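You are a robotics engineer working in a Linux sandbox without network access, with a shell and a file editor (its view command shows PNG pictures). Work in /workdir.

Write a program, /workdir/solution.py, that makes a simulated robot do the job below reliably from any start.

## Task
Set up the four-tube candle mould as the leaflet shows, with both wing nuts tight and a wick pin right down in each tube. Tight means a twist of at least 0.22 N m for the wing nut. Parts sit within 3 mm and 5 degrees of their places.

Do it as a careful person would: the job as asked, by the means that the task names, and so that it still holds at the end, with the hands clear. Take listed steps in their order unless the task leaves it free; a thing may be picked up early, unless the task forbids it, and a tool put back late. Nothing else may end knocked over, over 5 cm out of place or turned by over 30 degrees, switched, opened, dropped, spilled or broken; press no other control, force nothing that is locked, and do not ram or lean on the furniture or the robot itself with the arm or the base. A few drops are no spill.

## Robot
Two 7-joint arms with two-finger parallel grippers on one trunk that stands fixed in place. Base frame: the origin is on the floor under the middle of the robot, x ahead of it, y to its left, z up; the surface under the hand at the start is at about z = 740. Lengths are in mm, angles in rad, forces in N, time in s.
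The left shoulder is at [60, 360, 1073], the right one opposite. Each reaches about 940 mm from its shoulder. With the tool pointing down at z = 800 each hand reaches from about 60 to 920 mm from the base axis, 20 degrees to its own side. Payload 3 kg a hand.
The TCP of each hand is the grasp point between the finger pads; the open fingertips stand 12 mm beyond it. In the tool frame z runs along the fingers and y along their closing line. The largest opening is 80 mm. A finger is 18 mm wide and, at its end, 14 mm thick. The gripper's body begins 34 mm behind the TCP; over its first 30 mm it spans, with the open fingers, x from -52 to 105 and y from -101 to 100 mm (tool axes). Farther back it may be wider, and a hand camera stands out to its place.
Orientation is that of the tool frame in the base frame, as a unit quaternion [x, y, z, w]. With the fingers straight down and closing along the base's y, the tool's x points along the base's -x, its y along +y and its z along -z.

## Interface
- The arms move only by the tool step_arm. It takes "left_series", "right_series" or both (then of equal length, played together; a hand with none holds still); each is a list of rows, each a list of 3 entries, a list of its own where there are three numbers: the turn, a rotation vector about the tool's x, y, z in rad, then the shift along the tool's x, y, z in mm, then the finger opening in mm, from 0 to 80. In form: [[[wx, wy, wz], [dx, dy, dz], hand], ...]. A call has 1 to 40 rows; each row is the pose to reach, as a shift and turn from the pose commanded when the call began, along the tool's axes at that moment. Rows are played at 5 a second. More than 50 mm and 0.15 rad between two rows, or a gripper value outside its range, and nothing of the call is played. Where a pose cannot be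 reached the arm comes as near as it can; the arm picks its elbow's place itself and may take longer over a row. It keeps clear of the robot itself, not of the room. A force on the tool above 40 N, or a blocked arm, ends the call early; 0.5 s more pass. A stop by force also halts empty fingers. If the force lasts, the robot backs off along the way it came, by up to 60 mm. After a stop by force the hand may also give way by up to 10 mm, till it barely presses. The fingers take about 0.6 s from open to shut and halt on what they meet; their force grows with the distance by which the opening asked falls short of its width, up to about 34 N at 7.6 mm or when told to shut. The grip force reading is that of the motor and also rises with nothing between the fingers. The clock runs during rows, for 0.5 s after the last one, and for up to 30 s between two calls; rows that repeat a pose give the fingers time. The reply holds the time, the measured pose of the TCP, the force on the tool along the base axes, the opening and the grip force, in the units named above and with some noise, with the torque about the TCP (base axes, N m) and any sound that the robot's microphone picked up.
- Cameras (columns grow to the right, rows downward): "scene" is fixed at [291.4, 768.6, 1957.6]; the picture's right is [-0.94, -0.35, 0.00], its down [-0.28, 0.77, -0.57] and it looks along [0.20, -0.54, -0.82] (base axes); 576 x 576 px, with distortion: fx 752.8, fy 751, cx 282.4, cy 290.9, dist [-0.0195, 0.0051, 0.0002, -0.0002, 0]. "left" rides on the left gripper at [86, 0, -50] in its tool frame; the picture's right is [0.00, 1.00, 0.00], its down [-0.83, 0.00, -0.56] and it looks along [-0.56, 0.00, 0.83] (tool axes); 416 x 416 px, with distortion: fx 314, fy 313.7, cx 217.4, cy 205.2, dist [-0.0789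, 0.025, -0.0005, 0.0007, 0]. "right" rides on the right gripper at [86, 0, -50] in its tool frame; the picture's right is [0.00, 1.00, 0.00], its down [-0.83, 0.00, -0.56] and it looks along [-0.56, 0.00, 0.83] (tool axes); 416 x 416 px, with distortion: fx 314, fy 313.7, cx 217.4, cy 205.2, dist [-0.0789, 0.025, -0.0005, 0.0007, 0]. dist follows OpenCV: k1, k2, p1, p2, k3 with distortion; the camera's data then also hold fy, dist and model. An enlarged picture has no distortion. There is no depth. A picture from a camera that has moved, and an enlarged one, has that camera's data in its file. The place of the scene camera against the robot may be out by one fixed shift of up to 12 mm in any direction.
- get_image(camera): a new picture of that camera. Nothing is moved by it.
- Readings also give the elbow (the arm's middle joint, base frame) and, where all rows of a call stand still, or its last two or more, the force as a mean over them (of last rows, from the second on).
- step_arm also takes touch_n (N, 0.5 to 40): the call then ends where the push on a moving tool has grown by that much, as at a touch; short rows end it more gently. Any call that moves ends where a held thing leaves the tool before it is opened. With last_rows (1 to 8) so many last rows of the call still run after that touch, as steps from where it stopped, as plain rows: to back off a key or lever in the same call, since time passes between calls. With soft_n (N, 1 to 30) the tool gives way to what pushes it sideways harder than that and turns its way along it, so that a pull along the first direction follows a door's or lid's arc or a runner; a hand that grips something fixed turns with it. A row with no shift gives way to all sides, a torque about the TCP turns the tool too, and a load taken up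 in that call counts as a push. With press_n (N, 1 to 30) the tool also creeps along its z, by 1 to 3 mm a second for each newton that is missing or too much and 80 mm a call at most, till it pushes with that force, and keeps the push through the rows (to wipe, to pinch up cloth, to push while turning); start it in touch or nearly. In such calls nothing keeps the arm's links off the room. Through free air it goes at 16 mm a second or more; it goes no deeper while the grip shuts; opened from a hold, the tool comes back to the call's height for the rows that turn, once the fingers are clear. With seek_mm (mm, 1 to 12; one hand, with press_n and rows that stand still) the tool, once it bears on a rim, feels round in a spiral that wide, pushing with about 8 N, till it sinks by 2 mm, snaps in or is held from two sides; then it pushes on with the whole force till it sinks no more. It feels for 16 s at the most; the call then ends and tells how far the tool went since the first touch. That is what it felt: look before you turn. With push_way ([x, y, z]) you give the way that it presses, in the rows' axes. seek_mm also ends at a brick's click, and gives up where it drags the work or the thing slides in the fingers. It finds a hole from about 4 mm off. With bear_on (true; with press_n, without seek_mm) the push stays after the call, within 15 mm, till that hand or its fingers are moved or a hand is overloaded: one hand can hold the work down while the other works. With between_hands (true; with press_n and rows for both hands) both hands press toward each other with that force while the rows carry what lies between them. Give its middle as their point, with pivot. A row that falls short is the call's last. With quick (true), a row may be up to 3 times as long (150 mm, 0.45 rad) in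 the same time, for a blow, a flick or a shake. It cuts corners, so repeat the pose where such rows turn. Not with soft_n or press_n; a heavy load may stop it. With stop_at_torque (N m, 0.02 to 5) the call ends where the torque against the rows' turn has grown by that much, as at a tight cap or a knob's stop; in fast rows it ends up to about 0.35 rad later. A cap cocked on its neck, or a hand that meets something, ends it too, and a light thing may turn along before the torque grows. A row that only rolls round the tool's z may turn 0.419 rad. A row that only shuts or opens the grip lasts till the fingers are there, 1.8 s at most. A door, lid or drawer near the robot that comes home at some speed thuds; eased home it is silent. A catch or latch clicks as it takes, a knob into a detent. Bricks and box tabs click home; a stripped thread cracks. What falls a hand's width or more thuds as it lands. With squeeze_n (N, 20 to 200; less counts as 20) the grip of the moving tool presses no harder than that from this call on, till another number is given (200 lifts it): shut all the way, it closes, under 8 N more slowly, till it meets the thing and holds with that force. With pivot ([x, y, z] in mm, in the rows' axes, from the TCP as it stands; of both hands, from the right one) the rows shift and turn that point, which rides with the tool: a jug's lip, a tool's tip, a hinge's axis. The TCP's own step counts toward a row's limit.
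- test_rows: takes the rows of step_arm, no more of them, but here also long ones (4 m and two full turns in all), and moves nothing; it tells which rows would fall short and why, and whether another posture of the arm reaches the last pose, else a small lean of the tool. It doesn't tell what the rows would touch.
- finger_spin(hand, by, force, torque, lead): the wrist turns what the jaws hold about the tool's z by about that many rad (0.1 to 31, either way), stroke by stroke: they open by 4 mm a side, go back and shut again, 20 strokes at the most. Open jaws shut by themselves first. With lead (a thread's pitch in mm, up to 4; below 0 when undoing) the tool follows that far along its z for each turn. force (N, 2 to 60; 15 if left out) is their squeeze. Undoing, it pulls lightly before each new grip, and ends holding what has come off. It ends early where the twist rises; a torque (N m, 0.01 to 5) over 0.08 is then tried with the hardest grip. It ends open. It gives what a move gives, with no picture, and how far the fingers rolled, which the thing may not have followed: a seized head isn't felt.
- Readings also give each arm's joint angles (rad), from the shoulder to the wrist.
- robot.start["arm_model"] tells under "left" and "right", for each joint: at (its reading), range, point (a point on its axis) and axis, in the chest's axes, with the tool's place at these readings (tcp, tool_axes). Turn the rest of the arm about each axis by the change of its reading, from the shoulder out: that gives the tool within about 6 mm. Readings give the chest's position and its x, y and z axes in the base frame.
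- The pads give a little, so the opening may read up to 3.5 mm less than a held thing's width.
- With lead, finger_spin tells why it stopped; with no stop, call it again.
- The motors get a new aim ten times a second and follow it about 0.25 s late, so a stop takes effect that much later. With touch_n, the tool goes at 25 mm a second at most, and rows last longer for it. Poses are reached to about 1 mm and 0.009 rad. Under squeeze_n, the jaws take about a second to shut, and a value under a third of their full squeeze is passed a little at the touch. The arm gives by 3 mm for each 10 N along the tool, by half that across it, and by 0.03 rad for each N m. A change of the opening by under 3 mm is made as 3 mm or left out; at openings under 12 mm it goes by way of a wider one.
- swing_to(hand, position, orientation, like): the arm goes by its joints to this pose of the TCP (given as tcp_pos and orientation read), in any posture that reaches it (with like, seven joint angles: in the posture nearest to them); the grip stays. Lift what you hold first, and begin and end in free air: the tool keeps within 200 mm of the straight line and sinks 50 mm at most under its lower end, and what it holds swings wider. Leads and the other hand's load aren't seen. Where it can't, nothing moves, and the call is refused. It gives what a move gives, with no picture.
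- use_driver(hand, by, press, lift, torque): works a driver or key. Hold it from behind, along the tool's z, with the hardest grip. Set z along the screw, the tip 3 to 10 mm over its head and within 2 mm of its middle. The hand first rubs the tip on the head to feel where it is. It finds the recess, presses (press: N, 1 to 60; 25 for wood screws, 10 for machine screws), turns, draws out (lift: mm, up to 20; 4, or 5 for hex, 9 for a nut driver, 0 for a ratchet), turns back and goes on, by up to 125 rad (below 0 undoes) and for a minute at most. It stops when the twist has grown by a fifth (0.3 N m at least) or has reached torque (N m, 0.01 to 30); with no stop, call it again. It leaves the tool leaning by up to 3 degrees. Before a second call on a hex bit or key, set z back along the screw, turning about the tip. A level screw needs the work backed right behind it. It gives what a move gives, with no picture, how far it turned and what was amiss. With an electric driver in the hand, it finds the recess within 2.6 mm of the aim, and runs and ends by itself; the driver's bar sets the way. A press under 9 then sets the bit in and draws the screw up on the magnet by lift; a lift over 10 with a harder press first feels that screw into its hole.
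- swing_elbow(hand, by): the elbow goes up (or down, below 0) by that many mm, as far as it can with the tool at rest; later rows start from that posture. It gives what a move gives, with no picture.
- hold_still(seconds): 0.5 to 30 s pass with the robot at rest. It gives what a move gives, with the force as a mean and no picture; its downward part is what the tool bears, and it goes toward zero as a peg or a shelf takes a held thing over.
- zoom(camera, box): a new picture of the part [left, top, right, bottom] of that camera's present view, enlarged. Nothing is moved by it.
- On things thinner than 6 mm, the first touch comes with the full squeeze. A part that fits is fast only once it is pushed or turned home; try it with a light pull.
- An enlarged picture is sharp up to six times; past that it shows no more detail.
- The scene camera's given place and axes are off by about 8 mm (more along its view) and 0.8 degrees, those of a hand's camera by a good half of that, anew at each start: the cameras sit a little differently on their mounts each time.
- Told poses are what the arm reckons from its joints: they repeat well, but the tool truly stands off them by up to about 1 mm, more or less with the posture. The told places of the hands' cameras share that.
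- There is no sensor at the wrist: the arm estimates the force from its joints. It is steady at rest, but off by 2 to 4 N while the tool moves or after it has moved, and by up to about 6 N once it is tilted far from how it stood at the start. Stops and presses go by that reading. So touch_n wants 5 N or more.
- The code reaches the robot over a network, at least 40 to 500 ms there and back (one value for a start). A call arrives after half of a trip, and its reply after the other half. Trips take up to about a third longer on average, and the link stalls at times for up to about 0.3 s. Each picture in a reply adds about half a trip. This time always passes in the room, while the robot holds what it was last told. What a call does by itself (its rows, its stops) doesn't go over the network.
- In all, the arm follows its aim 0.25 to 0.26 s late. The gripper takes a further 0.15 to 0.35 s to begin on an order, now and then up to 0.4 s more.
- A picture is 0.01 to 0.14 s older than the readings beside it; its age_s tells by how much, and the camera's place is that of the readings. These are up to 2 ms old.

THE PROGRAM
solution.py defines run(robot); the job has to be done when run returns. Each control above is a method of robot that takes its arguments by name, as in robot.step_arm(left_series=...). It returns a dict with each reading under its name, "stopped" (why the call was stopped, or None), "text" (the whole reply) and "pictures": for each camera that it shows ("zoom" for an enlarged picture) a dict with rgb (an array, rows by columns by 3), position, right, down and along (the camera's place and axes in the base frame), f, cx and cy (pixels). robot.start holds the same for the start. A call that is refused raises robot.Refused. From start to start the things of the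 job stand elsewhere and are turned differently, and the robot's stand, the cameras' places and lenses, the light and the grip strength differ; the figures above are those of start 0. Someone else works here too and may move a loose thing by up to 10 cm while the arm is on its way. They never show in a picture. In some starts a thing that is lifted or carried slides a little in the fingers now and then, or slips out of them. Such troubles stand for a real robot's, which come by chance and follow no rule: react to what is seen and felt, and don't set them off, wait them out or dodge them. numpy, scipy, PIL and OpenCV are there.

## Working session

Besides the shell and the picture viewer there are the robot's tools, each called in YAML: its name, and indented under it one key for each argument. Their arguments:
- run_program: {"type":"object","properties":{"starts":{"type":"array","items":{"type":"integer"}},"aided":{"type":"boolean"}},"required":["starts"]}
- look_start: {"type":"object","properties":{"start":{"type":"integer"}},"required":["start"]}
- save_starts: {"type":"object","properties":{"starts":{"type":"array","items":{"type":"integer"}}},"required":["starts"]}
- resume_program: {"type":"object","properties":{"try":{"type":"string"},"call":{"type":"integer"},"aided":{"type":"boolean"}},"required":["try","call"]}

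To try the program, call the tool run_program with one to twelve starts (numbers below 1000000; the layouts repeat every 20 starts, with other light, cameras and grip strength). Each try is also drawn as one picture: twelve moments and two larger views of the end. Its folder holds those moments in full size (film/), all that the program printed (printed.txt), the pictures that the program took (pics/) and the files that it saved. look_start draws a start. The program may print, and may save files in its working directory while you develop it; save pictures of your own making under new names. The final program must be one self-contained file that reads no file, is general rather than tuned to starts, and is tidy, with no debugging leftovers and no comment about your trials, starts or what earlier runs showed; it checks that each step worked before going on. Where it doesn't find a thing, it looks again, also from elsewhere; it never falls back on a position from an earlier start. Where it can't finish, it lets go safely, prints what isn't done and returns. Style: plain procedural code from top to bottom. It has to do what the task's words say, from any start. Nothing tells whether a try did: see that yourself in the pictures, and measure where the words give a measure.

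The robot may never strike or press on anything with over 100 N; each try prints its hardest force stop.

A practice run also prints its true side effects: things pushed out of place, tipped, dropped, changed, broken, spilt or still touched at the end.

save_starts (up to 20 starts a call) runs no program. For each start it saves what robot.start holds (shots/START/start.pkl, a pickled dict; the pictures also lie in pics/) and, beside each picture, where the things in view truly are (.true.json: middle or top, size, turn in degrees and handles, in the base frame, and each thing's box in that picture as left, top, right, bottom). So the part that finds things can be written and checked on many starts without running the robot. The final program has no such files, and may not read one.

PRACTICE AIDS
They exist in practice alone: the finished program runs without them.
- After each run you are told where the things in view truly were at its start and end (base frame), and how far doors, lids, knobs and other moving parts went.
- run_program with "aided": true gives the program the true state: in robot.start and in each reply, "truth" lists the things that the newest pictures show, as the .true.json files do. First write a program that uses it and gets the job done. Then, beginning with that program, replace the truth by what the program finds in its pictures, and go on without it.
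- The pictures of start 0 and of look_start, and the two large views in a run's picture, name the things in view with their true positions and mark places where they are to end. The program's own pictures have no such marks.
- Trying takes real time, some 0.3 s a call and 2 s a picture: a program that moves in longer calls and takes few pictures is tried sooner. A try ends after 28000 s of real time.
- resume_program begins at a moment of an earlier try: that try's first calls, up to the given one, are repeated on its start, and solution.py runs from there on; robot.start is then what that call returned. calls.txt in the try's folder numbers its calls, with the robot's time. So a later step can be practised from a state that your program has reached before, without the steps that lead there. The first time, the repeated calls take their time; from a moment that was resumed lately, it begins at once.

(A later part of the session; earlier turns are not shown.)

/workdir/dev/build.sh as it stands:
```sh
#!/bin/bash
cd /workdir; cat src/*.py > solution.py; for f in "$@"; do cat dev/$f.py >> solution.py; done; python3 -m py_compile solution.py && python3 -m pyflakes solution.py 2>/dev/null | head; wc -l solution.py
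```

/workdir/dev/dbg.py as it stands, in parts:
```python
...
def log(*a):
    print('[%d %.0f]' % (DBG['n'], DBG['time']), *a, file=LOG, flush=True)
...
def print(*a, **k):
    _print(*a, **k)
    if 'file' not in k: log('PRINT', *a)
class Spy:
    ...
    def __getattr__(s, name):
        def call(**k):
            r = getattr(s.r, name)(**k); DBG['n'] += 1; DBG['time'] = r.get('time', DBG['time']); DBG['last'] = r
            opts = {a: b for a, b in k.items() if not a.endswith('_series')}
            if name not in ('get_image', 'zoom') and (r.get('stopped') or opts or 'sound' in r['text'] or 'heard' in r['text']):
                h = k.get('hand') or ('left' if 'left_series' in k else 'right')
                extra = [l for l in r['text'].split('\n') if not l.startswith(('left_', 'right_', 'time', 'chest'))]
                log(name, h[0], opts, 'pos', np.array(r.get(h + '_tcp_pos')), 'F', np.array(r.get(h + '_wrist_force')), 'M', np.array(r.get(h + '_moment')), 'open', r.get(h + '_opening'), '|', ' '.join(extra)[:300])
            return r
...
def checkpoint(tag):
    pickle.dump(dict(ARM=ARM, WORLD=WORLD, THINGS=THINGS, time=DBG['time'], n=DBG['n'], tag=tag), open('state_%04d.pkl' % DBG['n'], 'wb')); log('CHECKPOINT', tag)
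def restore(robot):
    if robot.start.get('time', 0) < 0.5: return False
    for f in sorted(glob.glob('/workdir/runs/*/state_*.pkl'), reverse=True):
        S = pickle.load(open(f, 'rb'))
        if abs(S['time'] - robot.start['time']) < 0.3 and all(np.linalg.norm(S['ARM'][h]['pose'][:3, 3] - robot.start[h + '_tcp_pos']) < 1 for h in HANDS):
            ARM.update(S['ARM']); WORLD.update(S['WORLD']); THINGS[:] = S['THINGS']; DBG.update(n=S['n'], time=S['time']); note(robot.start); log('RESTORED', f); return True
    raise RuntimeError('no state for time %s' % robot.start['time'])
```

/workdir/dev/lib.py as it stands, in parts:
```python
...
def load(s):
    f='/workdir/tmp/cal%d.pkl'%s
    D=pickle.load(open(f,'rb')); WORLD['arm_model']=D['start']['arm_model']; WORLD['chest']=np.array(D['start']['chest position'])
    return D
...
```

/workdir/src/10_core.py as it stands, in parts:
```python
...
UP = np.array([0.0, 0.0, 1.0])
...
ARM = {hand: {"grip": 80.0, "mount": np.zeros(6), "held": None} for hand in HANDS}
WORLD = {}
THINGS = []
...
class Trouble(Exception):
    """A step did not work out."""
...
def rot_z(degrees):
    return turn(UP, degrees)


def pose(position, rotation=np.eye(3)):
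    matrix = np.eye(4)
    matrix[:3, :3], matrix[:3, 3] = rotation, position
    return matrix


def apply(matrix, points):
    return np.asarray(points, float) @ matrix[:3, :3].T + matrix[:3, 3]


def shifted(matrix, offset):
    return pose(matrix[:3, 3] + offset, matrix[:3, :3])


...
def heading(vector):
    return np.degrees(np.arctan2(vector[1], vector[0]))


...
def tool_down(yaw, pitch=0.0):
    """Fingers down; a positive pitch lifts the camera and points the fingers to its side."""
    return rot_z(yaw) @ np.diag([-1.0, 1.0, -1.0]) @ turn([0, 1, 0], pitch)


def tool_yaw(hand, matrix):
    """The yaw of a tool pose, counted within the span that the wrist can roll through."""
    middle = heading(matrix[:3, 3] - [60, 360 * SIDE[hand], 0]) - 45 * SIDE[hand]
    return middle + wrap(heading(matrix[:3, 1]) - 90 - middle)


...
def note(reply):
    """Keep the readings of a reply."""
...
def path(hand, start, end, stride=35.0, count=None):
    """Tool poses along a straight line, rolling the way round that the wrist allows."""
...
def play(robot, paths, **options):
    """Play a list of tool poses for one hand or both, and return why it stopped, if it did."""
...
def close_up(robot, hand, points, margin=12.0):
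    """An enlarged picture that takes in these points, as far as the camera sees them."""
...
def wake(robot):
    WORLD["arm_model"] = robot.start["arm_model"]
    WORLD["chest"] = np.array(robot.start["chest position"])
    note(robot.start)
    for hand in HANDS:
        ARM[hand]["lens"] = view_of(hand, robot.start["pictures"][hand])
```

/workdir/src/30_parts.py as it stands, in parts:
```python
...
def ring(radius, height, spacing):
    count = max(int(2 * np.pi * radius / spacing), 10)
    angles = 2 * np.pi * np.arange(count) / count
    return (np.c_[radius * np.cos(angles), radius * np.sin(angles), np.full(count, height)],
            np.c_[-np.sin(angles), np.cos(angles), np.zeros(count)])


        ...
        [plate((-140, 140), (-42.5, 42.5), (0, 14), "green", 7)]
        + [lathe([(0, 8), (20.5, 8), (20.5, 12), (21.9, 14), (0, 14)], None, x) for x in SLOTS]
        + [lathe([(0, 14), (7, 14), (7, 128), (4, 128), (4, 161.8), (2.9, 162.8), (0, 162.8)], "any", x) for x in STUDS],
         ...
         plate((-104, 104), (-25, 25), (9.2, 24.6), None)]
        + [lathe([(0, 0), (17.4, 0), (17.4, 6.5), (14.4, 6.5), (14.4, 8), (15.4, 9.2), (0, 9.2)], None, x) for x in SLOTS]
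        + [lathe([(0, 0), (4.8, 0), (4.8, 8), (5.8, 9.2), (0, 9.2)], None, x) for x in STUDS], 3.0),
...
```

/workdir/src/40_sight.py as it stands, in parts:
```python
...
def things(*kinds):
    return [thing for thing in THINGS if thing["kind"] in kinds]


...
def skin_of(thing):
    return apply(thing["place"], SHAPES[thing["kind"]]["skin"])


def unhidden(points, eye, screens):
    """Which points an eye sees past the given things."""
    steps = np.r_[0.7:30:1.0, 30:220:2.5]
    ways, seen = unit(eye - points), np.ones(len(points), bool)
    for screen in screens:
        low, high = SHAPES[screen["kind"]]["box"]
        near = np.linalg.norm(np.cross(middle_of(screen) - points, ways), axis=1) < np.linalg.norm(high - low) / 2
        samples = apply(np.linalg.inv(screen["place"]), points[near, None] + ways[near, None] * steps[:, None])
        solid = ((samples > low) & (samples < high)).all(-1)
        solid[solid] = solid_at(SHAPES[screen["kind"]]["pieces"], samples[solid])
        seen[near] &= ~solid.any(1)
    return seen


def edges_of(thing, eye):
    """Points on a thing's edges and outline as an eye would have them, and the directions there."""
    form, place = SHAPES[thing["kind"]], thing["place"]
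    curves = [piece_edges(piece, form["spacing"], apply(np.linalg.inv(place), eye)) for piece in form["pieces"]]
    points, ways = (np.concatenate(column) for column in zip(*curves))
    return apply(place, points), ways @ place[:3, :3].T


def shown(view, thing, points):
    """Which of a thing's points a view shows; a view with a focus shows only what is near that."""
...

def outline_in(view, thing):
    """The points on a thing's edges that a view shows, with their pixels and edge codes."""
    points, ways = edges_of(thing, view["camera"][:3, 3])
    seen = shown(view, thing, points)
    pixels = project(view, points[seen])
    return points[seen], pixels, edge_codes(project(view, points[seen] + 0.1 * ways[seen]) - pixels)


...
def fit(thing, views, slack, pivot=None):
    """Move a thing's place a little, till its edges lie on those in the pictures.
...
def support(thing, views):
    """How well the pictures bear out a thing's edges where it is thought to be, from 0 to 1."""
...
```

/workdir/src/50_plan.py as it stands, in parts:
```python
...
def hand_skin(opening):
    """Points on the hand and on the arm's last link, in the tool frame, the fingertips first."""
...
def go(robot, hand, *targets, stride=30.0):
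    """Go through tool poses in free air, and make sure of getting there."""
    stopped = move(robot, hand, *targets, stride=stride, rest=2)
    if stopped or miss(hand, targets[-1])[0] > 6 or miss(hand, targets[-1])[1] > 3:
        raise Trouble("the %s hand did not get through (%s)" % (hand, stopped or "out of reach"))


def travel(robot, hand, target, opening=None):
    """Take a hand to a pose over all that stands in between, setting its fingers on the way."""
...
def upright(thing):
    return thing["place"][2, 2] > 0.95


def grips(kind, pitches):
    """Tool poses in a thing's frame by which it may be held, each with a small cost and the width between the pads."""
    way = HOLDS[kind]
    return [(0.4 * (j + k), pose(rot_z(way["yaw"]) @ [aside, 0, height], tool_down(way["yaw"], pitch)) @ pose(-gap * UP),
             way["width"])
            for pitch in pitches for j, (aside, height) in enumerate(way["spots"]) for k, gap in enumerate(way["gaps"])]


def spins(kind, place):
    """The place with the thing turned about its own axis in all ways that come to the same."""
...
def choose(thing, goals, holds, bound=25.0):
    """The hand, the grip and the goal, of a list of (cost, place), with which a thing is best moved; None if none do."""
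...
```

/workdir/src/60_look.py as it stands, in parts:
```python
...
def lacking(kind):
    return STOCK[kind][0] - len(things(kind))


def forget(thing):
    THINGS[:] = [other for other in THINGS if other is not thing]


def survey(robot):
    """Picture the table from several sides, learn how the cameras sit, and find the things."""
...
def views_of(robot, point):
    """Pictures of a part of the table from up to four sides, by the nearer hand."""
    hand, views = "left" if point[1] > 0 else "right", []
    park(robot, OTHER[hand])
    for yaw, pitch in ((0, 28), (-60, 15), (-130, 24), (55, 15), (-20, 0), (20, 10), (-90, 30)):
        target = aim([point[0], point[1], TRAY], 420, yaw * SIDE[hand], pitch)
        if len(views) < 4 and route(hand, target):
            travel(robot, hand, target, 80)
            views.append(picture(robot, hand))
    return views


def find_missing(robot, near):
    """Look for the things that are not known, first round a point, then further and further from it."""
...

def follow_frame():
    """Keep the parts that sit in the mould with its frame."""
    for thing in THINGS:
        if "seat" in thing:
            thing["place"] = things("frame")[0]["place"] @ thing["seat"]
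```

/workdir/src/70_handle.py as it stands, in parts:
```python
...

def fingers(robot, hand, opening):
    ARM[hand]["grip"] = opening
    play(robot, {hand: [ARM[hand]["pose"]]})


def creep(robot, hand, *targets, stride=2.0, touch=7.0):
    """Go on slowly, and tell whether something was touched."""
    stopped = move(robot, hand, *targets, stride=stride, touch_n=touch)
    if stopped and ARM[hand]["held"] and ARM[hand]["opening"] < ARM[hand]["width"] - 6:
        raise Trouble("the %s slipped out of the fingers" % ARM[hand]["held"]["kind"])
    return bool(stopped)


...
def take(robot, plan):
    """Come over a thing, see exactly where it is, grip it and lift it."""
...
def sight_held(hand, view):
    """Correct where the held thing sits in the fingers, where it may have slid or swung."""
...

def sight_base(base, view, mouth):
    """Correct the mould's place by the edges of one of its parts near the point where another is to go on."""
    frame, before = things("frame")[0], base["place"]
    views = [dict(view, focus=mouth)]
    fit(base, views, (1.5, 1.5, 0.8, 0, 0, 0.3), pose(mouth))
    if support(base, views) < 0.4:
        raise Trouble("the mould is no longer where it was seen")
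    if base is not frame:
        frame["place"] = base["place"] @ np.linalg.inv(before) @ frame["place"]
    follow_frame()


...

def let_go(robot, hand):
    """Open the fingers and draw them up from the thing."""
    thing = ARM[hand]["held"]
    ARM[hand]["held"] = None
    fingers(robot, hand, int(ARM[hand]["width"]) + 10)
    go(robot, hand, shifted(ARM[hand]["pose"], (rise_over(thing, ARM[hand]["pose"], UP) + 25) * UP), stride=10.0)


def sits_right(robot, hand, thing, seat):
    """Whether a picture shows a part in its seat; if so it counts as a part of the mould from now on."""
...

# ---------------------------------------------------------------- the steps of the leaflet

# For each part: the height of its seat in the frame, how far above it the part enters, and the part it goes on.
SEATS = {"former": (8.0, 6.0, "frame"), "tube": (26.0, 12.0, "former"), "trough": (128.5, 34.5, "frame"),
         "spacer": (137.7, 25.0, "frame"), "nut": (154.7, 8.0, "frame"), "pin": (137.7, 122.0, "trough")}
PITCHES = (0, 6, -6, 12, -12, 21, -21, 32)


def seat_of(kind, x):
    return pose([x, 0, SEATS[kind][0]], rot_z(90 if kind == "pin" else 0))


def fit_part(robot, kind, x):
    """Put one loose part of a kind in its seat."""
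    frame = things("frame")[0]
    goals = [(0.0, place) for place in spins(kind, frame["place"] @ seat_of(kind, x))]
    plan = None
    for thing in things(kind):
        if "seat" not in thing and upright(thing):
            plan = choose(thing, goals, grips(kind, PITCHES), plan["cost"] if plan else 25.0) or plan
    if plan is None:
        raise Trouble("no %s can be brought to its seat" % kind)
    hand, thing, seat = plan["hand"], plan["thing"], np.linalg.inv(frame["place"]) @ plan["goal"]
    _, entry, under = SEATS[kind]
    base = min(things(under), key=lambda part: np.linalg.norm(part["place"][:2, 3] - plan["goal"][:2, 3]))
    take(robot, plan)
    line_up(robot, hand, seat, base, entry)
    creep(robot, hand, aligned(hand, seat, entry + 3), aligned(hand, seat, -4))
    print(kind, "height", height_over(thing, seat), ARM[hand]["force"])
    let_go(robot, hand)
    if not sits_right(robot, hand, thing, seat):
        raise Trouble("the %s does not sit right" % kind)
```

View /workdir/tmp/a.png

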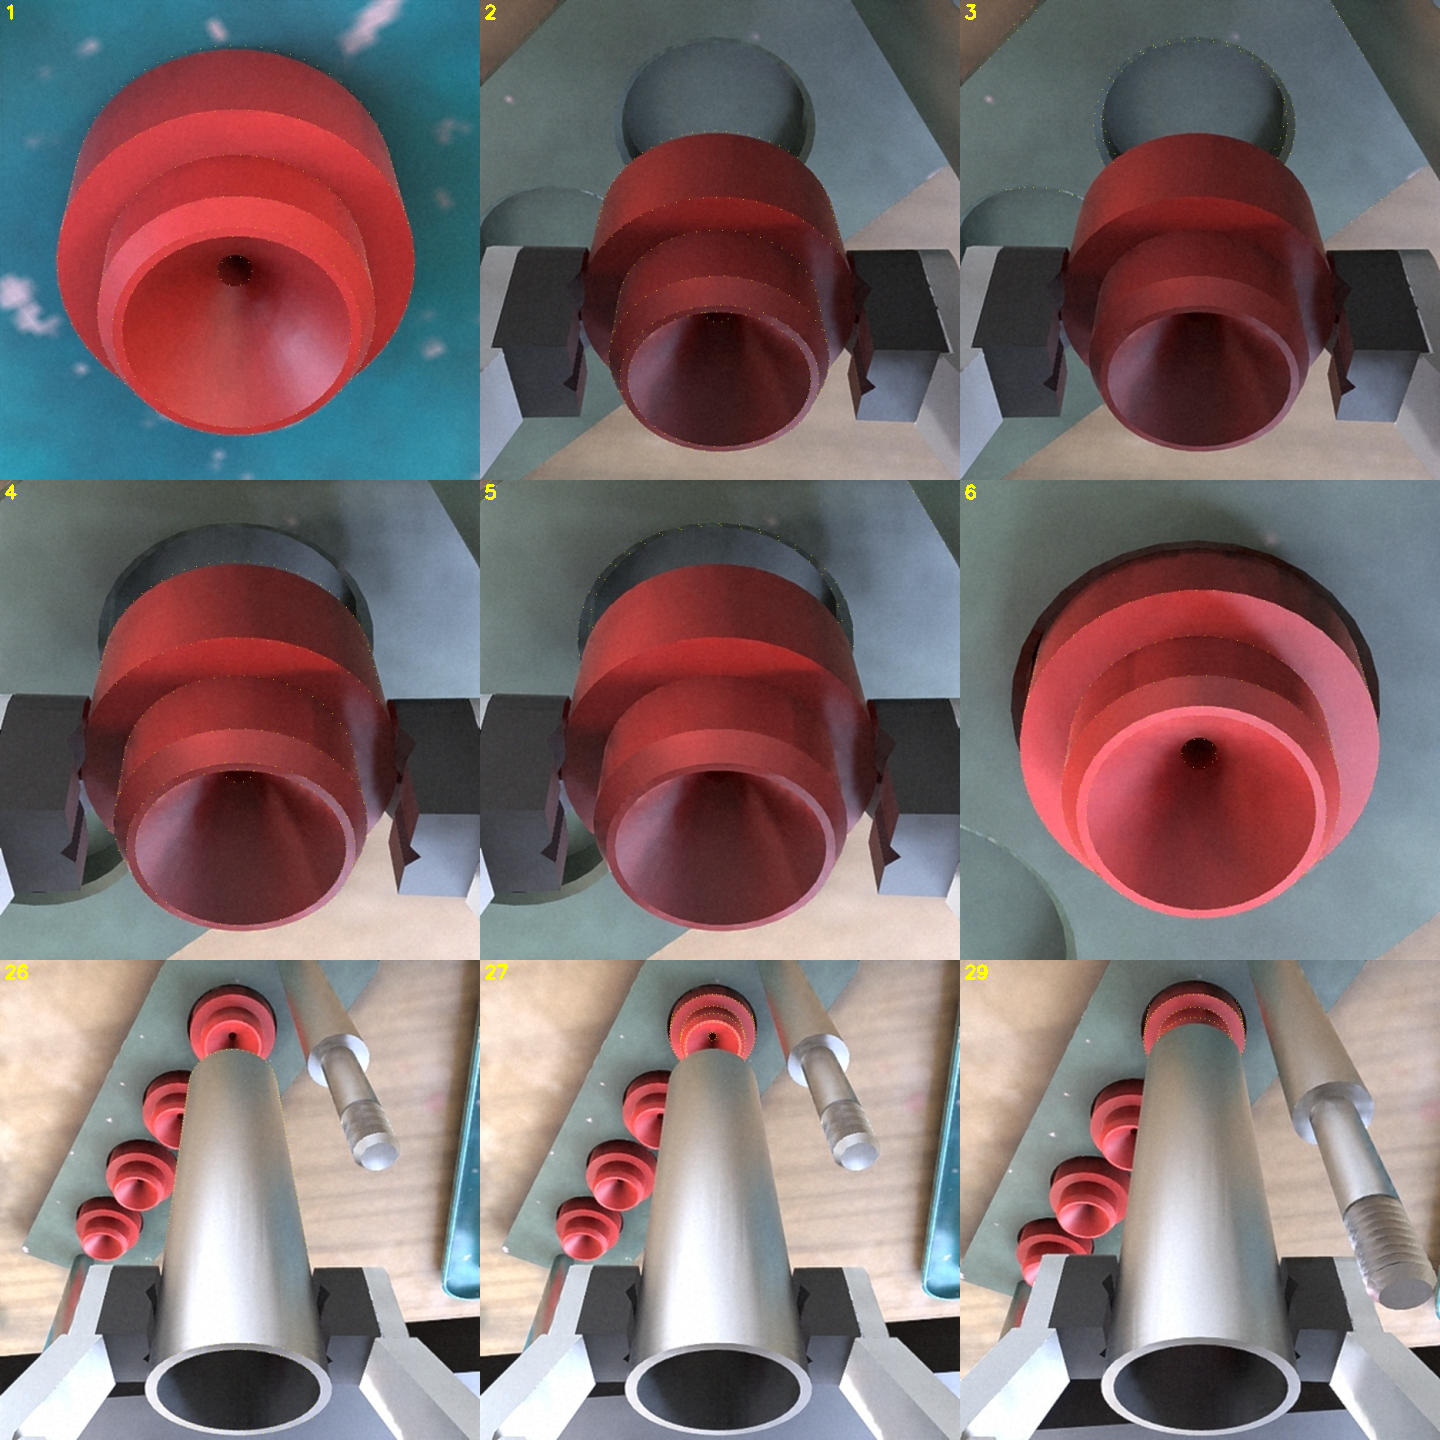

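```bash
cd /workdir && python3 - <<'EOF'
def sub(p,a,b,n=1):
    s=open(p).read(); assert s.count(a)>=1,(p,a); open(p,'w').write(s.replace(a,b))
sub('src/30_parts.py','[(0, 8), (20.5, 8), (20.5, 12)','[(0, 6), (20.5, 6), (20.5, 12)')
sub('src/30_parts.py','[(0, 0), (17.4, 0), (17.4, 6.5), (14.4, 6.5),','[(0, 0), (17.4, 0), (17.4, 6), (14.4, 6),')
sub('src/40_sight.py','''< 48
''','''< view["reach"]
''')
sub('src/40_sight.py','''def outline_in(view, thing):
    """The points on a thing's edges that a view shows, with their pixels and edge codes."""
    points, ways = edges_of(thing, view["camera"][:3, 3])
    seen = shown(view, thing, points)
''','''def outline_in(view, thing):
    """The points on a thing's edges that a view shows, with their pixels and edge codes."""
    curves = [edges_of(part, view["camera"][:3, 3]) for part in [thing] + carry_parts(thing)]
    points, ways = (np.concatenate(column) for column in zip(*curves))
    seen = shown(view, thing, points)
''')
sub('src/40_sight.py','''def unhidden(''','''def carry_parts(thing):
    """The parts that sit in a thing, if it is the frame, moved along to where that is."""
    parts = [part for part in THINGS if "seat" in part and thing["kind"] == "frame"]
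    for part in parts:
        part["place"] = thing["place"] @ part["seat"]
    return parts


def unhidden(''')
s=open('src/60_look.py').read()
s=s[:s.index('def follow_frame')]+'''def find_frame(robot):
    """Find the frame anew after it has been moved."""
    old = things("frame")[0]
    forget(old)
    find_missing(robot, old["place"][:3, 3])
    if lacking("frame"):
        THINGS.append(old)
    frame = things("frame")[0]
    if frame["place"][:3, 0] @ old["place"][:3, 0] < 0:
        frame["place"] = frame["place"] @ pose([0, 0, 0], rot_z(180))
    carry_parts(frame)
'''
s=s.replace('travel(robot, hand, target, 80)','travel(robot, hand, target, None if ARM[hand]["held"] else 80)')
open('src/60_look.py','w').write(s)
s=open('src/70_handle.py').read()
a=s.index('def sight_base'); b=s.index('def let_go')
s=s[:a]+'''def sight_mould(view, focus, reach):
    """Correct the mould's place by its edges round a point, and tell whether they are there."""
    frame, views = things("frame")[0], [dict(view, focus=focus, reach=reach)]
    before = frame["place"]
    fit(frame, views, (1.5, 1.5, 0.6, 0, 0, 0.5 if reach > 100 else 0.1), pose(focus))
    there = support(frame, views) > 0.4
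    frame["place"] = frame["place"] if there else before
    carry_parts(frame)
    return there


def aligned(hand, seat, height):
    """The tool pose that brings the held thing so high over a seat in the frame."""
    return shifted(things("frame")[0]["place"] @ seat @ np.linalg.inv(ARM[hand]["hold"]), height * UP)


def height_over(thing, seat):
    return thing["place"][2, 3] - (things("frame")[0]["place"] @ seat)[2, 3]


def line_up(robot, hand, seat):
    """Bring the held part just over the height at which it enters its seat, by looking at both."""
    part = ARM[hand]["held"]
    _, entry, mouth, reach = SEATS[part["kind"]]
    beside = pose([0, 50 * (part["kind"] == "trough"), 0])
    travel(robot, hand, aligned(hand, seat @ beside, entry + 32))
    for first in (True, False):
        focus = apply(things("frame")[0]["place"], [seat[0, 3], 0, mouth])
        view = close_up(robot, hand, np.concatenate([skin_of(part), focus + ring(min(reach, 80), 0, 5)[0]]))
        sight_held(hand, view)
        if (first or part["kind"] != "trough") and not sight_mould(view, focus, reach):
            find_frame(robot)
            raise Trouble("the mould was not where it had been seen")
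        if first:
            go(robot, hand, aligned(hand, seat, entry + 16), aligned(hand, seat, entry + 8), stride=10.0)


'''+s[b:]
s=s.replace("        follow_frame()\n","        carry_parts(frame)\n")
a=s.index('# ---------------------------------------------------------------- the steps')
s=s[:a]
s=s.replace('''def fingers(''','''# For each part: the height of its seat in the frame, how far above that it enters, and round which height and how
# widely the mould's edges are looked at to aim it.
SEATS = {"former": (6.0, 8.0, 14, 48), "tube": (24.0, 12.0, 28, 32), "trough": (128.0, 35.0, 134, 170),
         "spacer": (137.2, 25.6, 156, 14), "nut": (154.2, 8.6, 158, 14), "pin": (137.2, 122.0, 137, 40)}


def fingers(''')
open('src/70_handle.py','w').write(s.rstrip()+'\n')
open('src/80_steps.py','w').write('''

# ---------------------------------------------------------------- the steps of the leaflet

PITCHES = (0, 6, -6, 12, -12, 21, -21, 32)


def seat_of(kind, x):
    return pose([x, 0, SEATS[kind][0]], rot_z(90 if kind == "pin" else 0))


def fetch(robot, kind, x):
    """Take up the loose part that is easiest to bring to a seat; return the hand, the part and its seat."""
    frame = things("frame")[0]
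    goals = [(0.0, place) for place in spins("tube" if kind == "nut" else kind, frame["place"] @ seat_of(kind, x))]
    plan = None
    for thing in things(kind):
        if "seat" not in thing and upright(thing):
            plan = choose(thing, goals, grips(kind, PITCHES), plan["cost"] if plan else 25.0) or plan
    if plan is None:
        raise Trouble("no %s can be brought to its seat" % kind)
    take(robot, plan)
    return plan["hand"], plan["thing"], np.linalg.inv(frame["place"]) @ plan["goal"]


def fit_part(robot, kind, x):
    """Put one loose part of a kind in its seat."""
    hand, part, seat = fetch(robot, kind, x)
    line_up(robot, hand, seat)
    creep(robot, hand, aligned(hand, seat, SEATS[kind][1] + 3), aligned(hand, seat, -5))
    print(kind, "height %.1f" % height_over(part, seat), ARM[hand]["force"])
    let_go(robot, hand)
    if not sits_right(robot, hand, part, seat):
        raise Trouble("the %s does not sit right" % kind)
''')
EOF
cat > dev/r1.py <<'EOF'
def run(robot):
    robot = Spy(robot)
    if not restore(robot):
        wake(robot); survey(robot)
    steps = [('former', x) for x in (-78, 78, -26, 26)] + [('tube', x) for x in (-78, 78, -26, 26)] + [('trough', 0), ('spacer', -125), ('spacer', 125)]
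    for kind, x in steps:
        if any('seat' in t and abs(t['seat'][0, 3] - x) < 5 for t in things(kind)): continue
        checkpoint('%s %d' % (kind, x))
        for attempt in range(2):
            try: fit_part(robot, kind, x); break
            except Trouble as e:
                print('TROUBLE', e)
                if 'no longer' not in str(e): return
                find_missing(robot, ARM['left' if kind in ('former','tube') else 'right']['pose'][:3, 3])
    checkpoint('end')
EOF
sed -i "s/not l.startswith(('left_', 'right_', 'time', 'chest'))/not l.startswith(('left_', 'right_', 'time', 'chest', 'left joints', 'right joints'))/" dev/dbg.py
dev/build.sh dbg r1
```

```text
1332 solution.py
```

run_program:
  starts: [0,4,9,5]

```text
start 0: the program ran to its end; ended at 406 s after 181 calls; force stops 0; side effects: none; picture: runs/010_start0/film.png
truly, at the start (base frame, mm): mould frame middle [576.0, 27.0, 821.0], turned -157.0 degrees; tip former middle [427.0, 377.0, 759.0], turned -89.0 degrees; mould tube middle [567.0, 380.0, 799.0], turned -89.0 degrees; wick pin middle [500.0, -358.0, 826.0], turned -89.0 degrees; tip former middle [429.0, 292.0, 759.0], turned -89.0 degrees; mould tube middle [569.0, 295.0, 799.0], turned -89.0 degrees; wick pin middle [552.0, -357.0, 826.0], turned -89.0 degrees; tip former middle [509.0, 376.0, 759.0], turned -62.0 degrees; mould tube middle [655.0, 418.0, 799.0], turned -22.0 degrees; wick pin middle [603.0, -355.0, 826.0], turned -89.0 degrees; tip former middle [514.0, 305.0, 759.0], turned -4.0 degrees; mould tube middle [659.0, 321.0, 799.0], turned 61.0 degrees; wick pin middle [782.0, -234.0, 744.0], turned 38.0 degrees; pouring trough middle [555.0, -210.0, 756.0], turned 1.0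 degrees; spacer middle [592.0, -303.0, 752.0], turned -43.0 degrees; spacer middle [676.0, -296.0, 752.0], turned 17.0 degrees
truly, at the end (base frame, mm): mould frame middle [576.0, 27.0, 821.0], turned -157.0 degrees; tip former middle [649.0, 57.0, 761.0], turned 159.0 degrees; mould tube middle [504.0, -4.0, 819.0], turned -96.0 degrees; tip former middle [504.0, -3.0, 761.0], turned -96.0 degrees; mould tube middle [600.0, 37.0, 819.0], turned -96.0 degrees; wick pin middle [552.0, -357.0, 826.0], turned -89.0 degrees; tip former middle [600.0, 37.0, 761.0], turned 141.0 degrees; mould tube middle [552.0, 16.0, 819.0], turned -29.0 degrees; wick pin middle [603.0, -355.0, 826.0], turned -89.0 degrees; tip former middle [552.0, 16.0, 761.0], turned 123.0 degrees; mould tube middle [649.0, 57.0, 819.0], turned -67.0 degrees; wick pin middle [782.0, -234.0, 744.0], turned 38.0 degrees; pouring trough middle [576.0, 27.0, 880.0], turned 23.0 degrees; spacer middle [692.0, 75.0, 886.0], turned 54.0 degrees; spacer middle [462.0, -22.0, 886.0], turned -36.0 degrees; wing nut middle [456.0, -288.0, 755.0], turned 1.0 degrees
former height -0.2 [0.  0.2 1.8]
former height -0.3 [-0.7  0.6  0.6]
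former height -0.3 [-0.3  0.2  1.8]
former height -0.6 [ 1.5 -0.4  1. ]
tube height -0.5 [-1.2  0.1  2.8]
tube height -0.0 [-1.  -1.   0.8]
tube height 0.4 [ 0.8 -0.3 -0.2]
tube height 0.8 [-0.1 -1.   0.1]
trough height 0.6 [-0.6  0.  -1.6]
spacer height 0.3 [-0.1 -2.1  2.2]
spacer height -0.2 [-1.3 -1.   0.8]

start 4: the program ran to its end; ended at 361 s after 165 calls; force stops 0; side effects: none; picture: runs/010_start4/film.png
truly, at the start (base frame, mm): mould frame middle [480.0, 19.0, 821.0], turned -40.0 degrees; tip former middle [333.0, 373.0, 759.0], turned -88.0 degrees; mould tube middle [486.0, 352.0, 799.0], turned -32.0 degrees; wick pin middle [396.0, -353.0, 826.0], turned -90.0 degrees; tip former middle [369.0, 294.0, 759.0], turned -17.0 degrees; mould tube middle [475.0, 292.0, 799.0], turned -88.0 degrees; wick pin middle [448.0, -354.0, 826.0], turned -90.0 degrees; tip former middle [394.0, 411.0, 759.0], turned 82.0 degrees; mould tube middle [546.0, 356.0, 799.0], turned -133.0 degrees; wick pin middle [498.0, -352.0, 826.0], turned -90.0 degrees; tip former middle [495.0, 419.0, 759.0], turned 138.0 degrees; mould tube middle [545.0, 294.0, 799.0], turned -88.0 degrees; wick pin middle [552.0, -354.0, 826.0], turned -90.0 degrees; pouring trough middle [453.0, -207.0, 756.0], turned 0.0 degrees; spacer middle [503.0, -283.0, 752.0], turned -90.0 degrees; spacer middle [555.0, -271.0, 752.0], turned 38.0 degrees
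truly, at the end (base frame, mm): mould frame middle [480.0, 19.0, 821.0], turned -40.0 degrees; tip former middle [500.0, 3.0, 761.0], turned -144.0 degrees; mould tube middle [500.0, 3.0, 819.0], turned -117.0 degrees; wick pin middle [396.0, -353.0, 826.0], turned -90.0 degrees; tip former middle [540.0, -31.0, 761.0], turned -177.0 degrees; mould tube middle [460.0, 36.0, 819.0], turned -84.0 degrees; wick pin middle [448.0, -354.0, 826.0], turned -90.0 degrees; tip former middle [420.0, 70.0, 761.0], turned -3.0 degrees; mould tube middle [420.0, 70.0, 819.0], turned -173.0 degrees; tip former middle [460.0, 36.0, 761.0], turned -173.0 degrees; mould tube middle [540.0, -31.0, 819.0], turned 126.0 degrees; pouring trough middle [480.0, 19.0, 880.0], turned -40.0 degrees; spacer middle [503.0, -283.0, 752.0], turned -90.0 degrees; spacer middle [575.0, -62.0, 886.0], turned -60.0 degrees; wing nut middle [353.0, -283.0, 755.0], turned 0.0 degrees; wing nut middle [422.0, -275.0, 752.0], turned 94.0 degrees
former height 5.6 [ 0.1 -0.7  0.5]
former height -0.4 [-1.  -0.9  2.2]
former height -0.3 [ 1.2 -0.1  2.5]
former height -0.3 [-0.4 -0.7  0.9]
tube height -0.1 [-0.6  0.3  2.5]
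tube height -0.2 [ 0.9 -0.7  1.9]
tube height 0.1 [1.  0.3 1.8]
tube height -0.4 [-0.6 -0.8  3.8]
trough height 0.5 [-0.2  0.8 -2.5]
spacer height 12.2 [-0.8  0.7  0. ]
TROUBLE the spacer does not sit right

start 9: the program ran to its end; ended at 169 s after 64 calls; force stops 0; side effects: none; picture: runs/010_start9/film.png
truly, at the start (base frame, mm): mould frame middle [601.0, -2.0, 821.0], turned 162.0 degrees; tip former middle [441.0, 388.0, 759.0], turned -90.0 degrees; mould tube middle [581.0, 388.0, 799.0], turned -90.0 degrees; wick pin middle [506.0, -360.0, 826.0], turned -90.0 degrees; tip former middle [421.0, 322.0, 759.0], turned 140.0 degrees; mould tube middle [580.0, 303.0, 799.0], turned -90.0 degrees; wick pin middle [557.0, -360.0, 826.0], turned -90.0 degrees; tip former middle [527.0, 388.0, 759.0], turned -180.0 degrees; mould tube middle [673.0, 406.0, 799.0], turned -81.0 degrees; wick pin middle [608.0, -358.0, 826.0], turned -90.0 degrees; tip former middle [508.0, 303.0, 759.0], turned -90.0 degrees; mould tube middle [670.0, 325.0, 799.0], turned 95.0 degrees; wick pin middle [741.0, -295.0, 753.0], turned 93.0 degrees; pouring trough middle [563.0, -213.0, 756.0], turned 0.0 degrees; spacer middle [598.0, -313.0, 752.0], turned -104.0 degrees; spacer middle [668.0, -289.0, 752.0], turned -91.0 degrees
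truly, at the end (base frame, mm): mould frame middle [601.0, -2.0, 821.0], turned 162.0 degrees; tip former middle [527.0, 22.0, 761.0], turned -168.0 degrees; mould tube middle [581.0, 388.0, 799.0], turned -90.0 degrees; wick pin middle [506.0, -360.0, 826.0], turned -90.0 degrees; tip former middle [626.0, -10.0, 761.0], turned 106.0 degrees; mould tube middle [580.0, 303.0, 799.0], turned -90.0 degrees; wick pin middle [557.0, -360.0, 826.0], turned -90.0 degrees; tip former middle [527.0, 388.0, 759.0], turned -180.0 degrees; mould tube middle [673.0, 406.0, 799.0], turned -81.0 degrees; wick pin middle [608.0, -358.0, 826.0], turned -90.0 degrees; tip former middle [675.0, -26.0, 761.0], turned 162.0 degrees; mould tube middle [670.0, 325.0, 799.0], turned 95.0 degrees; wick pin middle [741.0, -295.0, 753.0], turned 93.0 degrees; pouring trough middle [563.0, -213.0, 756.0], turned 0.0 degrees; spacer middle [598.0, -313.0, 752.0], turned -104.0 degrees; spacer middle [668.0, -289.0, 752.0], turned -91.0 degrees
former height -0.8 [-1.2 -0.2  1.4]
former height -0.3 [-0.7 -0.4  0.8]
former height -0.6 [1.  0.3 1.1]
TROUBLE no former can be brought to its seat

start 5: the program ran to its end; ended at 215 s after 86 calls; force stops 0; side effects: none; picture: runs/010_start5/film.png
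truly, at the start (base frame, mm): mould frame middle [516.0, 41.0, 821.0], turned -94.0 degrees; tip former middle [343.0, 375.0, 759.0], turned -90.0 degrees; mould tube middle [490.0, 347.0, 799.0], turned -55.0 degrees; wick pin middle [391.0, -354.0, 826.0], turned -92.0 degrees; tip former middle [323.0, 294.0, 759.0], turned -137.0 degrees; mould tube middle [483.0, 290.0, 799.0], turned -90.0 degrees; wick pin middle [443.0, -357.0, 826.0], turned -92.0 degrees; tip former middle [621.0, 267.0, 755.0], turned 88.0 degrees; mould tube middle [618.0, 376.0, 795.0], turned -7.0 degrees; wick pin middle [494.0, -357.0, 826.0], turned -92.0 degrees; tip former middle [424.0, 270.0, 759.0], turned 27.0 degrees; mould tube middle [553.0, 290.0, 799.0], turned -90.0 degrees; wick pin middle [547.0, -361.0, 826.0], turned -92.0 degrees; pouring trough middle [454.0, -210.0, 756.0], turned -2.0 degrees; spacer middle [470.0, -274.0, 752.0], turned 4.0 degrees; spacer middle [561.0, -268.0, 752.0], turned 75.0 degrees
truly, at the end (base frame, mm): mould frame middle [516.0, 41.0, 821.0], turned -94.0 degrees; tip former middle [521.0, 119.0, 761.0], turned 176.0 degrees; mould tube middle [490.0, 347.0, 799.0], turned -55.0 degrees; wick pin middle [391.0, -354.0, 826.0], turned -92.0 degrees; tip former middle [510.0, -37.0, 761.0], turned -95.0 degrees; mould tube middle [483.0, 290.0, 799.0], turned -90.0 degrees; wick pin middle [443.0, -357.0, 826.0], turned -92.0 degrees; tip former middle [621.0, 267.0, 755.0], turned 88.0 degrees; mould tube middle [618.0, 376.0, 795.0], turned -7.0 degrees; wick pin middle [494.0, -357.0, 826.0], turned -92.0 degrees; tip former middle [514.0, 16.0, 761.0], turned -38.0 degrees; mould tube middle [553.0, 290.0, 799.0], turned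 -90.0 degrees; wick pin middle [547.0, -361.0, 826.0], turned -92.0 degrees; pouring trough middle [454.0, -210.0, 756.0], turned -2.0 degrees; spacer middle [470.0, -274.0, 752.0], turned 4.0 degrees; spacer middle [561.0, -268.0, 752.0], turned 75.0 degrees
former height -0.1 [-0.4 -0.7  0.1]
former height -0.2 [-0.2 -0.2  0.4]
TROUBLE the former is no longer where it was seen
former height -0.7 [ 0.  -1.3 -1.8]
TROUBLE the fingers did not get hold of the former
```

```bash
cd /workdir && grep -v "search" runs/010_start4/log.txt | cut -c1-330 | sed -n '2,12p'; echo ...; tail -26 runs/010_start4/log.txt | cut -c1-330; echo; tail -7 runs/010_start5/log.txt | cut -c1-330; grep -A3 TROUBLE runs/010_start5/log.txt | head -4
```

```text
[22 38] TAKE former left cost 4.1 lean 6 yaw -15  open 54 [369.98 293.57 767.07]
[25 74]   fit#1 former  [-0.22 -0.27 -0.67] [ 0.  0. -0.] sup 0.88 at [368.9  293.54 743.94]
[26 77] step_arm l {'touch_n': 8.0} pos [370.1 293.7 766.6] F [ 0.5 -0.9  3.3] M [0.08 0.07 0.16] open 54.0 | 
[28 81]   width 38.9
[30 88]   fit#2 former held [-0.35 -0.39  0.73] [ 0.05 -0.47 -0.  ] sup 0.80 at [538.73 -31.27 785.08]
[30 88]   fit#3 frame  [-0.15  0.39  0.02] [0. 0. 0.] sup 0.66 at [479.46  19.37 740.07]
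[32 90]   fit#4 former held [ 0.01  0.33 -0.04] [-0.2  -0.06 -0.  ] sup 0.82 at [538.67 -30.62 761.93]
[32 90]   fit#5 frame  [-0.09 -0.13 -0.45] [ 0.    0.   -0.08] sup 0.66 at [479.44  19.32 739.61]
[33 93] step_arm l {'touch_n': 7.0} pos [539.6 -31.3 774.4] F [ 0.1 -0.7  0.5] M [0.1  0.16 0.1 ] open 38.9 | stopped in row 8 (left hand): the force on the tool changed by as much as was asked; the commanded pose now lies on the row's line, as far along as the tool got
[33 93] PRINT former height 5.6 [ 0.1 -0.7  0.5]
[36 96]   fit#6 former  [-0.59  0.84 -5.29] [ 0.18 -0.28  0.  ] sup 0.89 at [539.68 -30.4  745.93]
...
[132 288] PRINT tube height -0.4 [-0.6 -0.8  3.8]
[135 291]   fit#48 tube  [ 0.13 -0.04  0.06] [ 0.06 -0.04 -0.  ] sup 0.87 at [460.37  35.74 763.79]
[135 291] CHECKPOINT trough 0
[135 291] TAKE trough right cost 1.0 lean 0 yaw 0  open 70 [ 453.09 -207.1   757.31]
[139 304]   fit#49 trough  [0.02 0.44 1.22] [ 0.    0.   -0.05] sup 0.85 at [ 453.11 -206.66  744.52]
[140 308] step_arm r {'touch_n': 8.0} pos [ 452.9 -206.9  758.5] F [0.4 1.4 0.8] M [-0.12 -0.02 -0.03] open 70.0 | 
[142 311]   width 56.0
[144 316]   fit#50 trough held [-0.56  0.04  0.22] [-0.07 -0.34  0.  ] sup 0.74 at [511.96  57.13 935.78]
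[144 316]   fit#51 frame  [ 0.52  0.22 -0.54] [0.   0.   0.22] sup 0.56 at [480.01  19.5  739.58]
[146 320]   fit#52 trough held [0.11 0.1  0.15] [-0.19 -0.05  0.  ] sup 0.71 at [480.47  20.14 910.33]
[147 325] step_arm r {'touch_n': 7.0} pos [479.4  19.4 882.4] F [-0.2  0.8 -2.5] M [-0.21 -0.14  0.09] open 56.0 | stopped in row 24 (right hand): the force on the tool changed by as much as was asked; the commanded pose now lies on the row's line, as far along as the tool got
[147 325] PRINT trough height 0.5 [-0.2  0.8 -2.5]
[150 329]   fit#53 trough  [ 0.04 -0.13  0.33] [ 0.62 -0.63 -0.07] sup 0.81 at [480.    19.2  868.39]
[150 329] CHECKPOINT spacer -125
[150 329] TAKE spacer right cost 3.1 lean 0 yaw -120  open 32 [ 556.49 -268.58  760.87]
[153 337]   fit#54 spacer  [-0.21  0.41 -0.19] [ 0.  0. -0.] sup 0.90 at [ 554.78 -270.77  744.19]
[154 339] step_arm r {'touch_n': 8.0} pos [ 556.5 -267.8  760.9] F [0.1 0.8 0.8] M [-0.13 -0.15  0.11] open 32.0 | 
[156 342]   width 16.0
[159 352]   fit#55 spacer held [-0.81 -0.21  0.9 ] [-0.61  0.12  0.  ] sup 0.82 at [576.14 -59.41 932.89]
[159 352]   fit#56 frame  [-0.54 -0.46  0.36] [ 0.    0.   -0.01] sup 0.76 at [479.48  19.04 739.94]
[161 354]   fit#57 spacer held [ 0.39  0.06 -0.69] [-0.24  0.01  0.  ] sup 0.84 at [575.31 -61.94 911.6 ]
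[161 354]   fit#58 frame  [ 0.71 -0.51  0.63] [0.   0.   0.02] sup 0.72 at [480.16  18.5  740.57]
[162 358] step_arm r {'touch_n': 7.0} pos [578.5 -63.5 906.7] F [-0.8  0.7  0. ] M [-0.03 -0.23 -0.07] open 16.0 | stopped in row 15 (right hand): the force on the tool changed by as much as was asked; the commanded pose now lies on the row's line, as far along as the tool got
[162 358] PRINT spacer height 12.2 [-0.8  0.7  0. ]
[165 361]   fit#59 spacer  [-0.95 -0.26 -3.74] [-6.89 -6.1  -0.  ] sup 0.22 at [575.57 -62.07 886.48]
[165 361] PRINT TROUBLE the spacer does not sit right

[75 191] PRINT former height -0.7 [ 0.  -1.3 -1.8]
[78 195]   fit#19 former  [-1.09  0.76  0.04] [ 0.58  0.29 -0.  ] sup 0.89 at [513.4   15.21 745.67]
[78 195] CHECKPOINT former 26
[78 195] TAKE former left cost 10.8 lean 6 yaw 105 slanted open 54 [620.63 266.33 764.3 ]
[83 207]   fit#20 former  [ 0.2   0.77 -1.87] [0. 0. 0.] sup 0.89 at [620.6  267.96 739.98]
[84 211] step_arm l {'touch_n': 8.0} pos [621.7 266.9 766.3] F [-0.9 -0.1 -0.8] M [0.13 0.05 0.11] open 54.0 | stopped in row 13 (left hand): the force on the tool changed by as much as was asked; the commanded pose now lies on the row's line, as far along as the tool got
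[86 214] PRINT TROUBLE the fingers did not get hold of the former
[54 140] PRINT TROUBLE the former is no longer where it was seen
[64 162] search former 1 [([409, 339, 759], 0)]
[64 162] TAKE former left cost 1.6 lean 0 yaw -0  open 54 [409.32 338.58 766.4 ]
[67 173]   fit#14 former  [ 0.22 -0.72 -0.14] [0. 0. 0.] sup 0.90 at [409.53 337.86 743.76]
```

```bash
cd /workdir && cat > dev/near.py <<'EOF'
import sys; sys.path.insert(0,'/workdir/dev')
from lib import *
from scipy.spatial import cKDTree
def state(run,n=None):
    f=sorted(glob.glob('/workdir/runs/%s/state_*.pkl'%run))
    f=f[-1] if n is None else [x for x in f if int(x[-8:-4])==n][0]
    S=pickle.load(open(f,'rb')); ARM.update(S['ARM']); WORLD.update(S['WORLD']); THINGS[:]=S['THINGS']; return S
def nearest(T,opening,skip=None):
    H=hand_skin(opening); tr=cKDTree(apply(T,H)); out=[]
    for t in THINGS:
        if t is skip: continue
        P=skin_of(t); d,i=tr.query(P); k=d.argmin()
        if d[k]<14: out.append((round(d[k],1),t['kind'],P[k].round(0).tolist(),H[i[k]].round(0).tolist()))
    for o in sorted(out): print('  ',o)
EOF
cat > tmp/t.py <<'EOF'
import sys; sys.path.insert(0,'/workdir/dev')
from near import *
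state('010_start5'); th=[t for t in things('former') if 'seat' not in t][0]
nearest(pose([621.7,266.9,765.3],tool_down(105,6)),54,th); nearest(pose([621.7,266.9,765.3],tool_down(105,-6)),54,th)
for t in things('tube','left tray','frame'): print(t['kind'],t['place'][:3,3],heading(t['place'][:3,0]))
EOF
python3 tmp/t.py; ls runs/010_start5/film | tail -4; python3 - <<'EOF'
import cv2,glob,numpy as np
f=sorted(glob.glob('/workdir/runs/010_start5/film/*'))
a=[cv2.resize(cv2.imread(x),(600,600)) for x in f[-2:]]+[cv2.resize(cv2.imread('/workdir/runs/010_start5/fits/020.jpg'),(600,600))]
cv2.imwrite('/workdir/tmp/a.png',np.hstack(a))
EOF
```

```text
   (np.float64(0.3), 'tube', [549.0, 276.0, 814.0], [-22.0, 68.0, -51.0])
   (np.float64(2.5), 'left tray', [599.0, 252.0, 752.0], [6.0, 27.0, 12.0])
   (np.float64(1.2), 'left tray', [599.0, 252.0, 752.0], [9.0, 27.0, 12.0])
   (np.float64(5.3), 'tube', [555.0, 274.0, 802.0], [-22.0, 62.0, -34.0])
   (np.float64(10.6), 'leaflet', [671.0, 153.0, 787.0], [110.0, -17.0, -38.0])
frame [515.79  40.66 740.3 ] 85.84019214460436
left tray [451.51 337.67 740.06] 0.11123357198937493
tube [490.06 347.2  744.48] 0.0
tube [617.56 375.97 741.58] 0.0
tube [482.82 290.3  744.3 ] 0.0
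tube [552.98 290.41 743.67] 0.0
08_155s.png
09_178s.png
10_198s.png
11_215s.png
```

```bash
cd /workdir && cat > dev/x_nut.py <<'EOF'
def run(robot):
    robot = Spy(robot); restore(robot)
    hand, nut, seat = fetch(robot, 'nut', -125)
    line_up(robot, hand, seat)
    checkpoint('lined up')
    def rep(tag): log(tag, 'height %.2f' % height_over(nut, seat), 'yaw %.0f' % tool_yaw(hand, ARM[hand]['pose']), 'F', ARM[hand]['force'], 'M', ARM[hand]['moment'], 'open', ARM[hand]['opening'], 'j7 %.2f' % ARM[hand]['angles'][6])
    creep(robot, hand, aligned(hand, seat, 11), aligned(hand, seat, 0), stride=1.0); rep('touch')
    close_up(robot, hand, skin_of(nut))
    checkpoint('touched')
    for k in range(3):
        T = ARM[hand]['pose']
        play(robot, {hand: [T @ pose([0, 0, 0], rot_z(a)) for a in (10, 20, 30, 40, 40)]}, press_n=5); rep('turn')
    close_up(robot, hand, skin_of(nut))
    T = ARM[hand]['pose']
    creep(robot, hand, shifted(T, 4 * UP), stride=1.0, touch=6); rep('pull')
    close_up(robot, hand, skin_of(nut))
    ARM[hand]['held'] = None; fingers(robot, hand, 52)
    close_up(robot, hand, skin_of(nut))
    note(robot.finger_spin(hand=hand, by=6.3, lead=1.25, force=20, torque=0.3)); rep('spin')
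    close_up(robot, hand, skin_of(nut))
    note(robot.finger_spin(hand=hand, by=31, lead=1.25, force=20, torque=0.3)); rep('spin')
    close_up(robot, hand, skin_of(nut))
EOF
dev/build.sh dbg x_nut; tail -2 runs/010_start0/calls.txt; tail -1 runs/010_start0/log.txt
```

```text
1339 solution.py
180 405.7 s step_arm
181 405.7 s zoom
[181 406] CHECKPOINT end
```

resume_program:
  try: "010_start0"
  call: 181

```text
start 0: the program ran to its end; ended at 545 s after 24 calls; force stops 0; side effects: none; picture: runs/011_start0/film.png
truly, at the start (base frame, mm): mould frame middle [576.0, 27.0, 821.0], turned -157.0 degrees; tip former middle [427.0, 377.0, 759.0], turned -89.0 degrees; mould tube middle [567.0, 380.0, 799.0], turned -89.0 degrees; wick pin middle [500.0, -358.0, 826.0], turned -89.0 degrees; tip former middle [429.0, 292.0, 759.0], turned -89.0 degrees; mould tube middle [569.0, 295.0, 799.0], turned -89.0 degrees; wick pin middle [552.0, -357.0, 826.0], turned -89.0 degrees; tip former middle [509.0, 376.0, 759.0], turned -62.0 degrees; mould tube middle [655.0, 418.0, 799.0], turned -22.0 degrees; wick pin middle [603.0, -355.0, 826.0], turned -89.0 degrees; tip former middle [514.0, 305.0, 759.0], turned -4.0 degrees; mould tube middle [659.0, 321.0, 799.0], turned 61.0 degrees; wick pin middle [782.0, -234.0, 744.0], turned 38.0 degrees; pouring trough middle [555.0, -210.0, 756.0], turned 1.0 degrees; spacer middle [592.0, -303.0, 752.0], turned -43.0 degrees; spacer middle [676.0, -296.0, 752.0], turned 17.0 degrees
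truly, at the end (base frame, mm): mould frame middle [576.0, 26.0, 821.0], turned -157.0 degrees; tip former middle [649.0, 57.0, 761.0], turned 159.0 degrees; mould tube middle [504.0, -4.0, 819.0], turned -96.0 degrees; wick pin middle [500.0, -358.0, 826.0], turned -89.0 degrees; tip former middle [504.0, -4.0, 761.0], turned -96.0 degrees; mould tube middle [600.0, 37.0, 819.0], turned -96.0 degrees; wick pin middle [552.0, -357.0, 826.0], turned -89.0 degrees; tip former middle [600.0, 37.0, 761.0], turned 142.0 degrees; mould tube middle [552.0, 16.0, 819.0], turned -29.0 degrees; wick pin middle [603.0, -355.0, 826.0], turned -89.0 degrees; tip former middle [552.0, 16.0, 761.0], turned 123.0 degrees; mould tube middle [649.0, 57.0, 819.0], turned -67.0 degrees; wick pin middle [782.0, -234.0, 744.0], turned 38.0 degrees; pouring trough middle [576.0, 27.0, 880.0], turned 23.0 degrees; spacer middle [692.0, 75.0, 886.0], turned 54.0 degrees; spacer middle [462.0, -22.0, 886.0], turned -36.0 degrees
```

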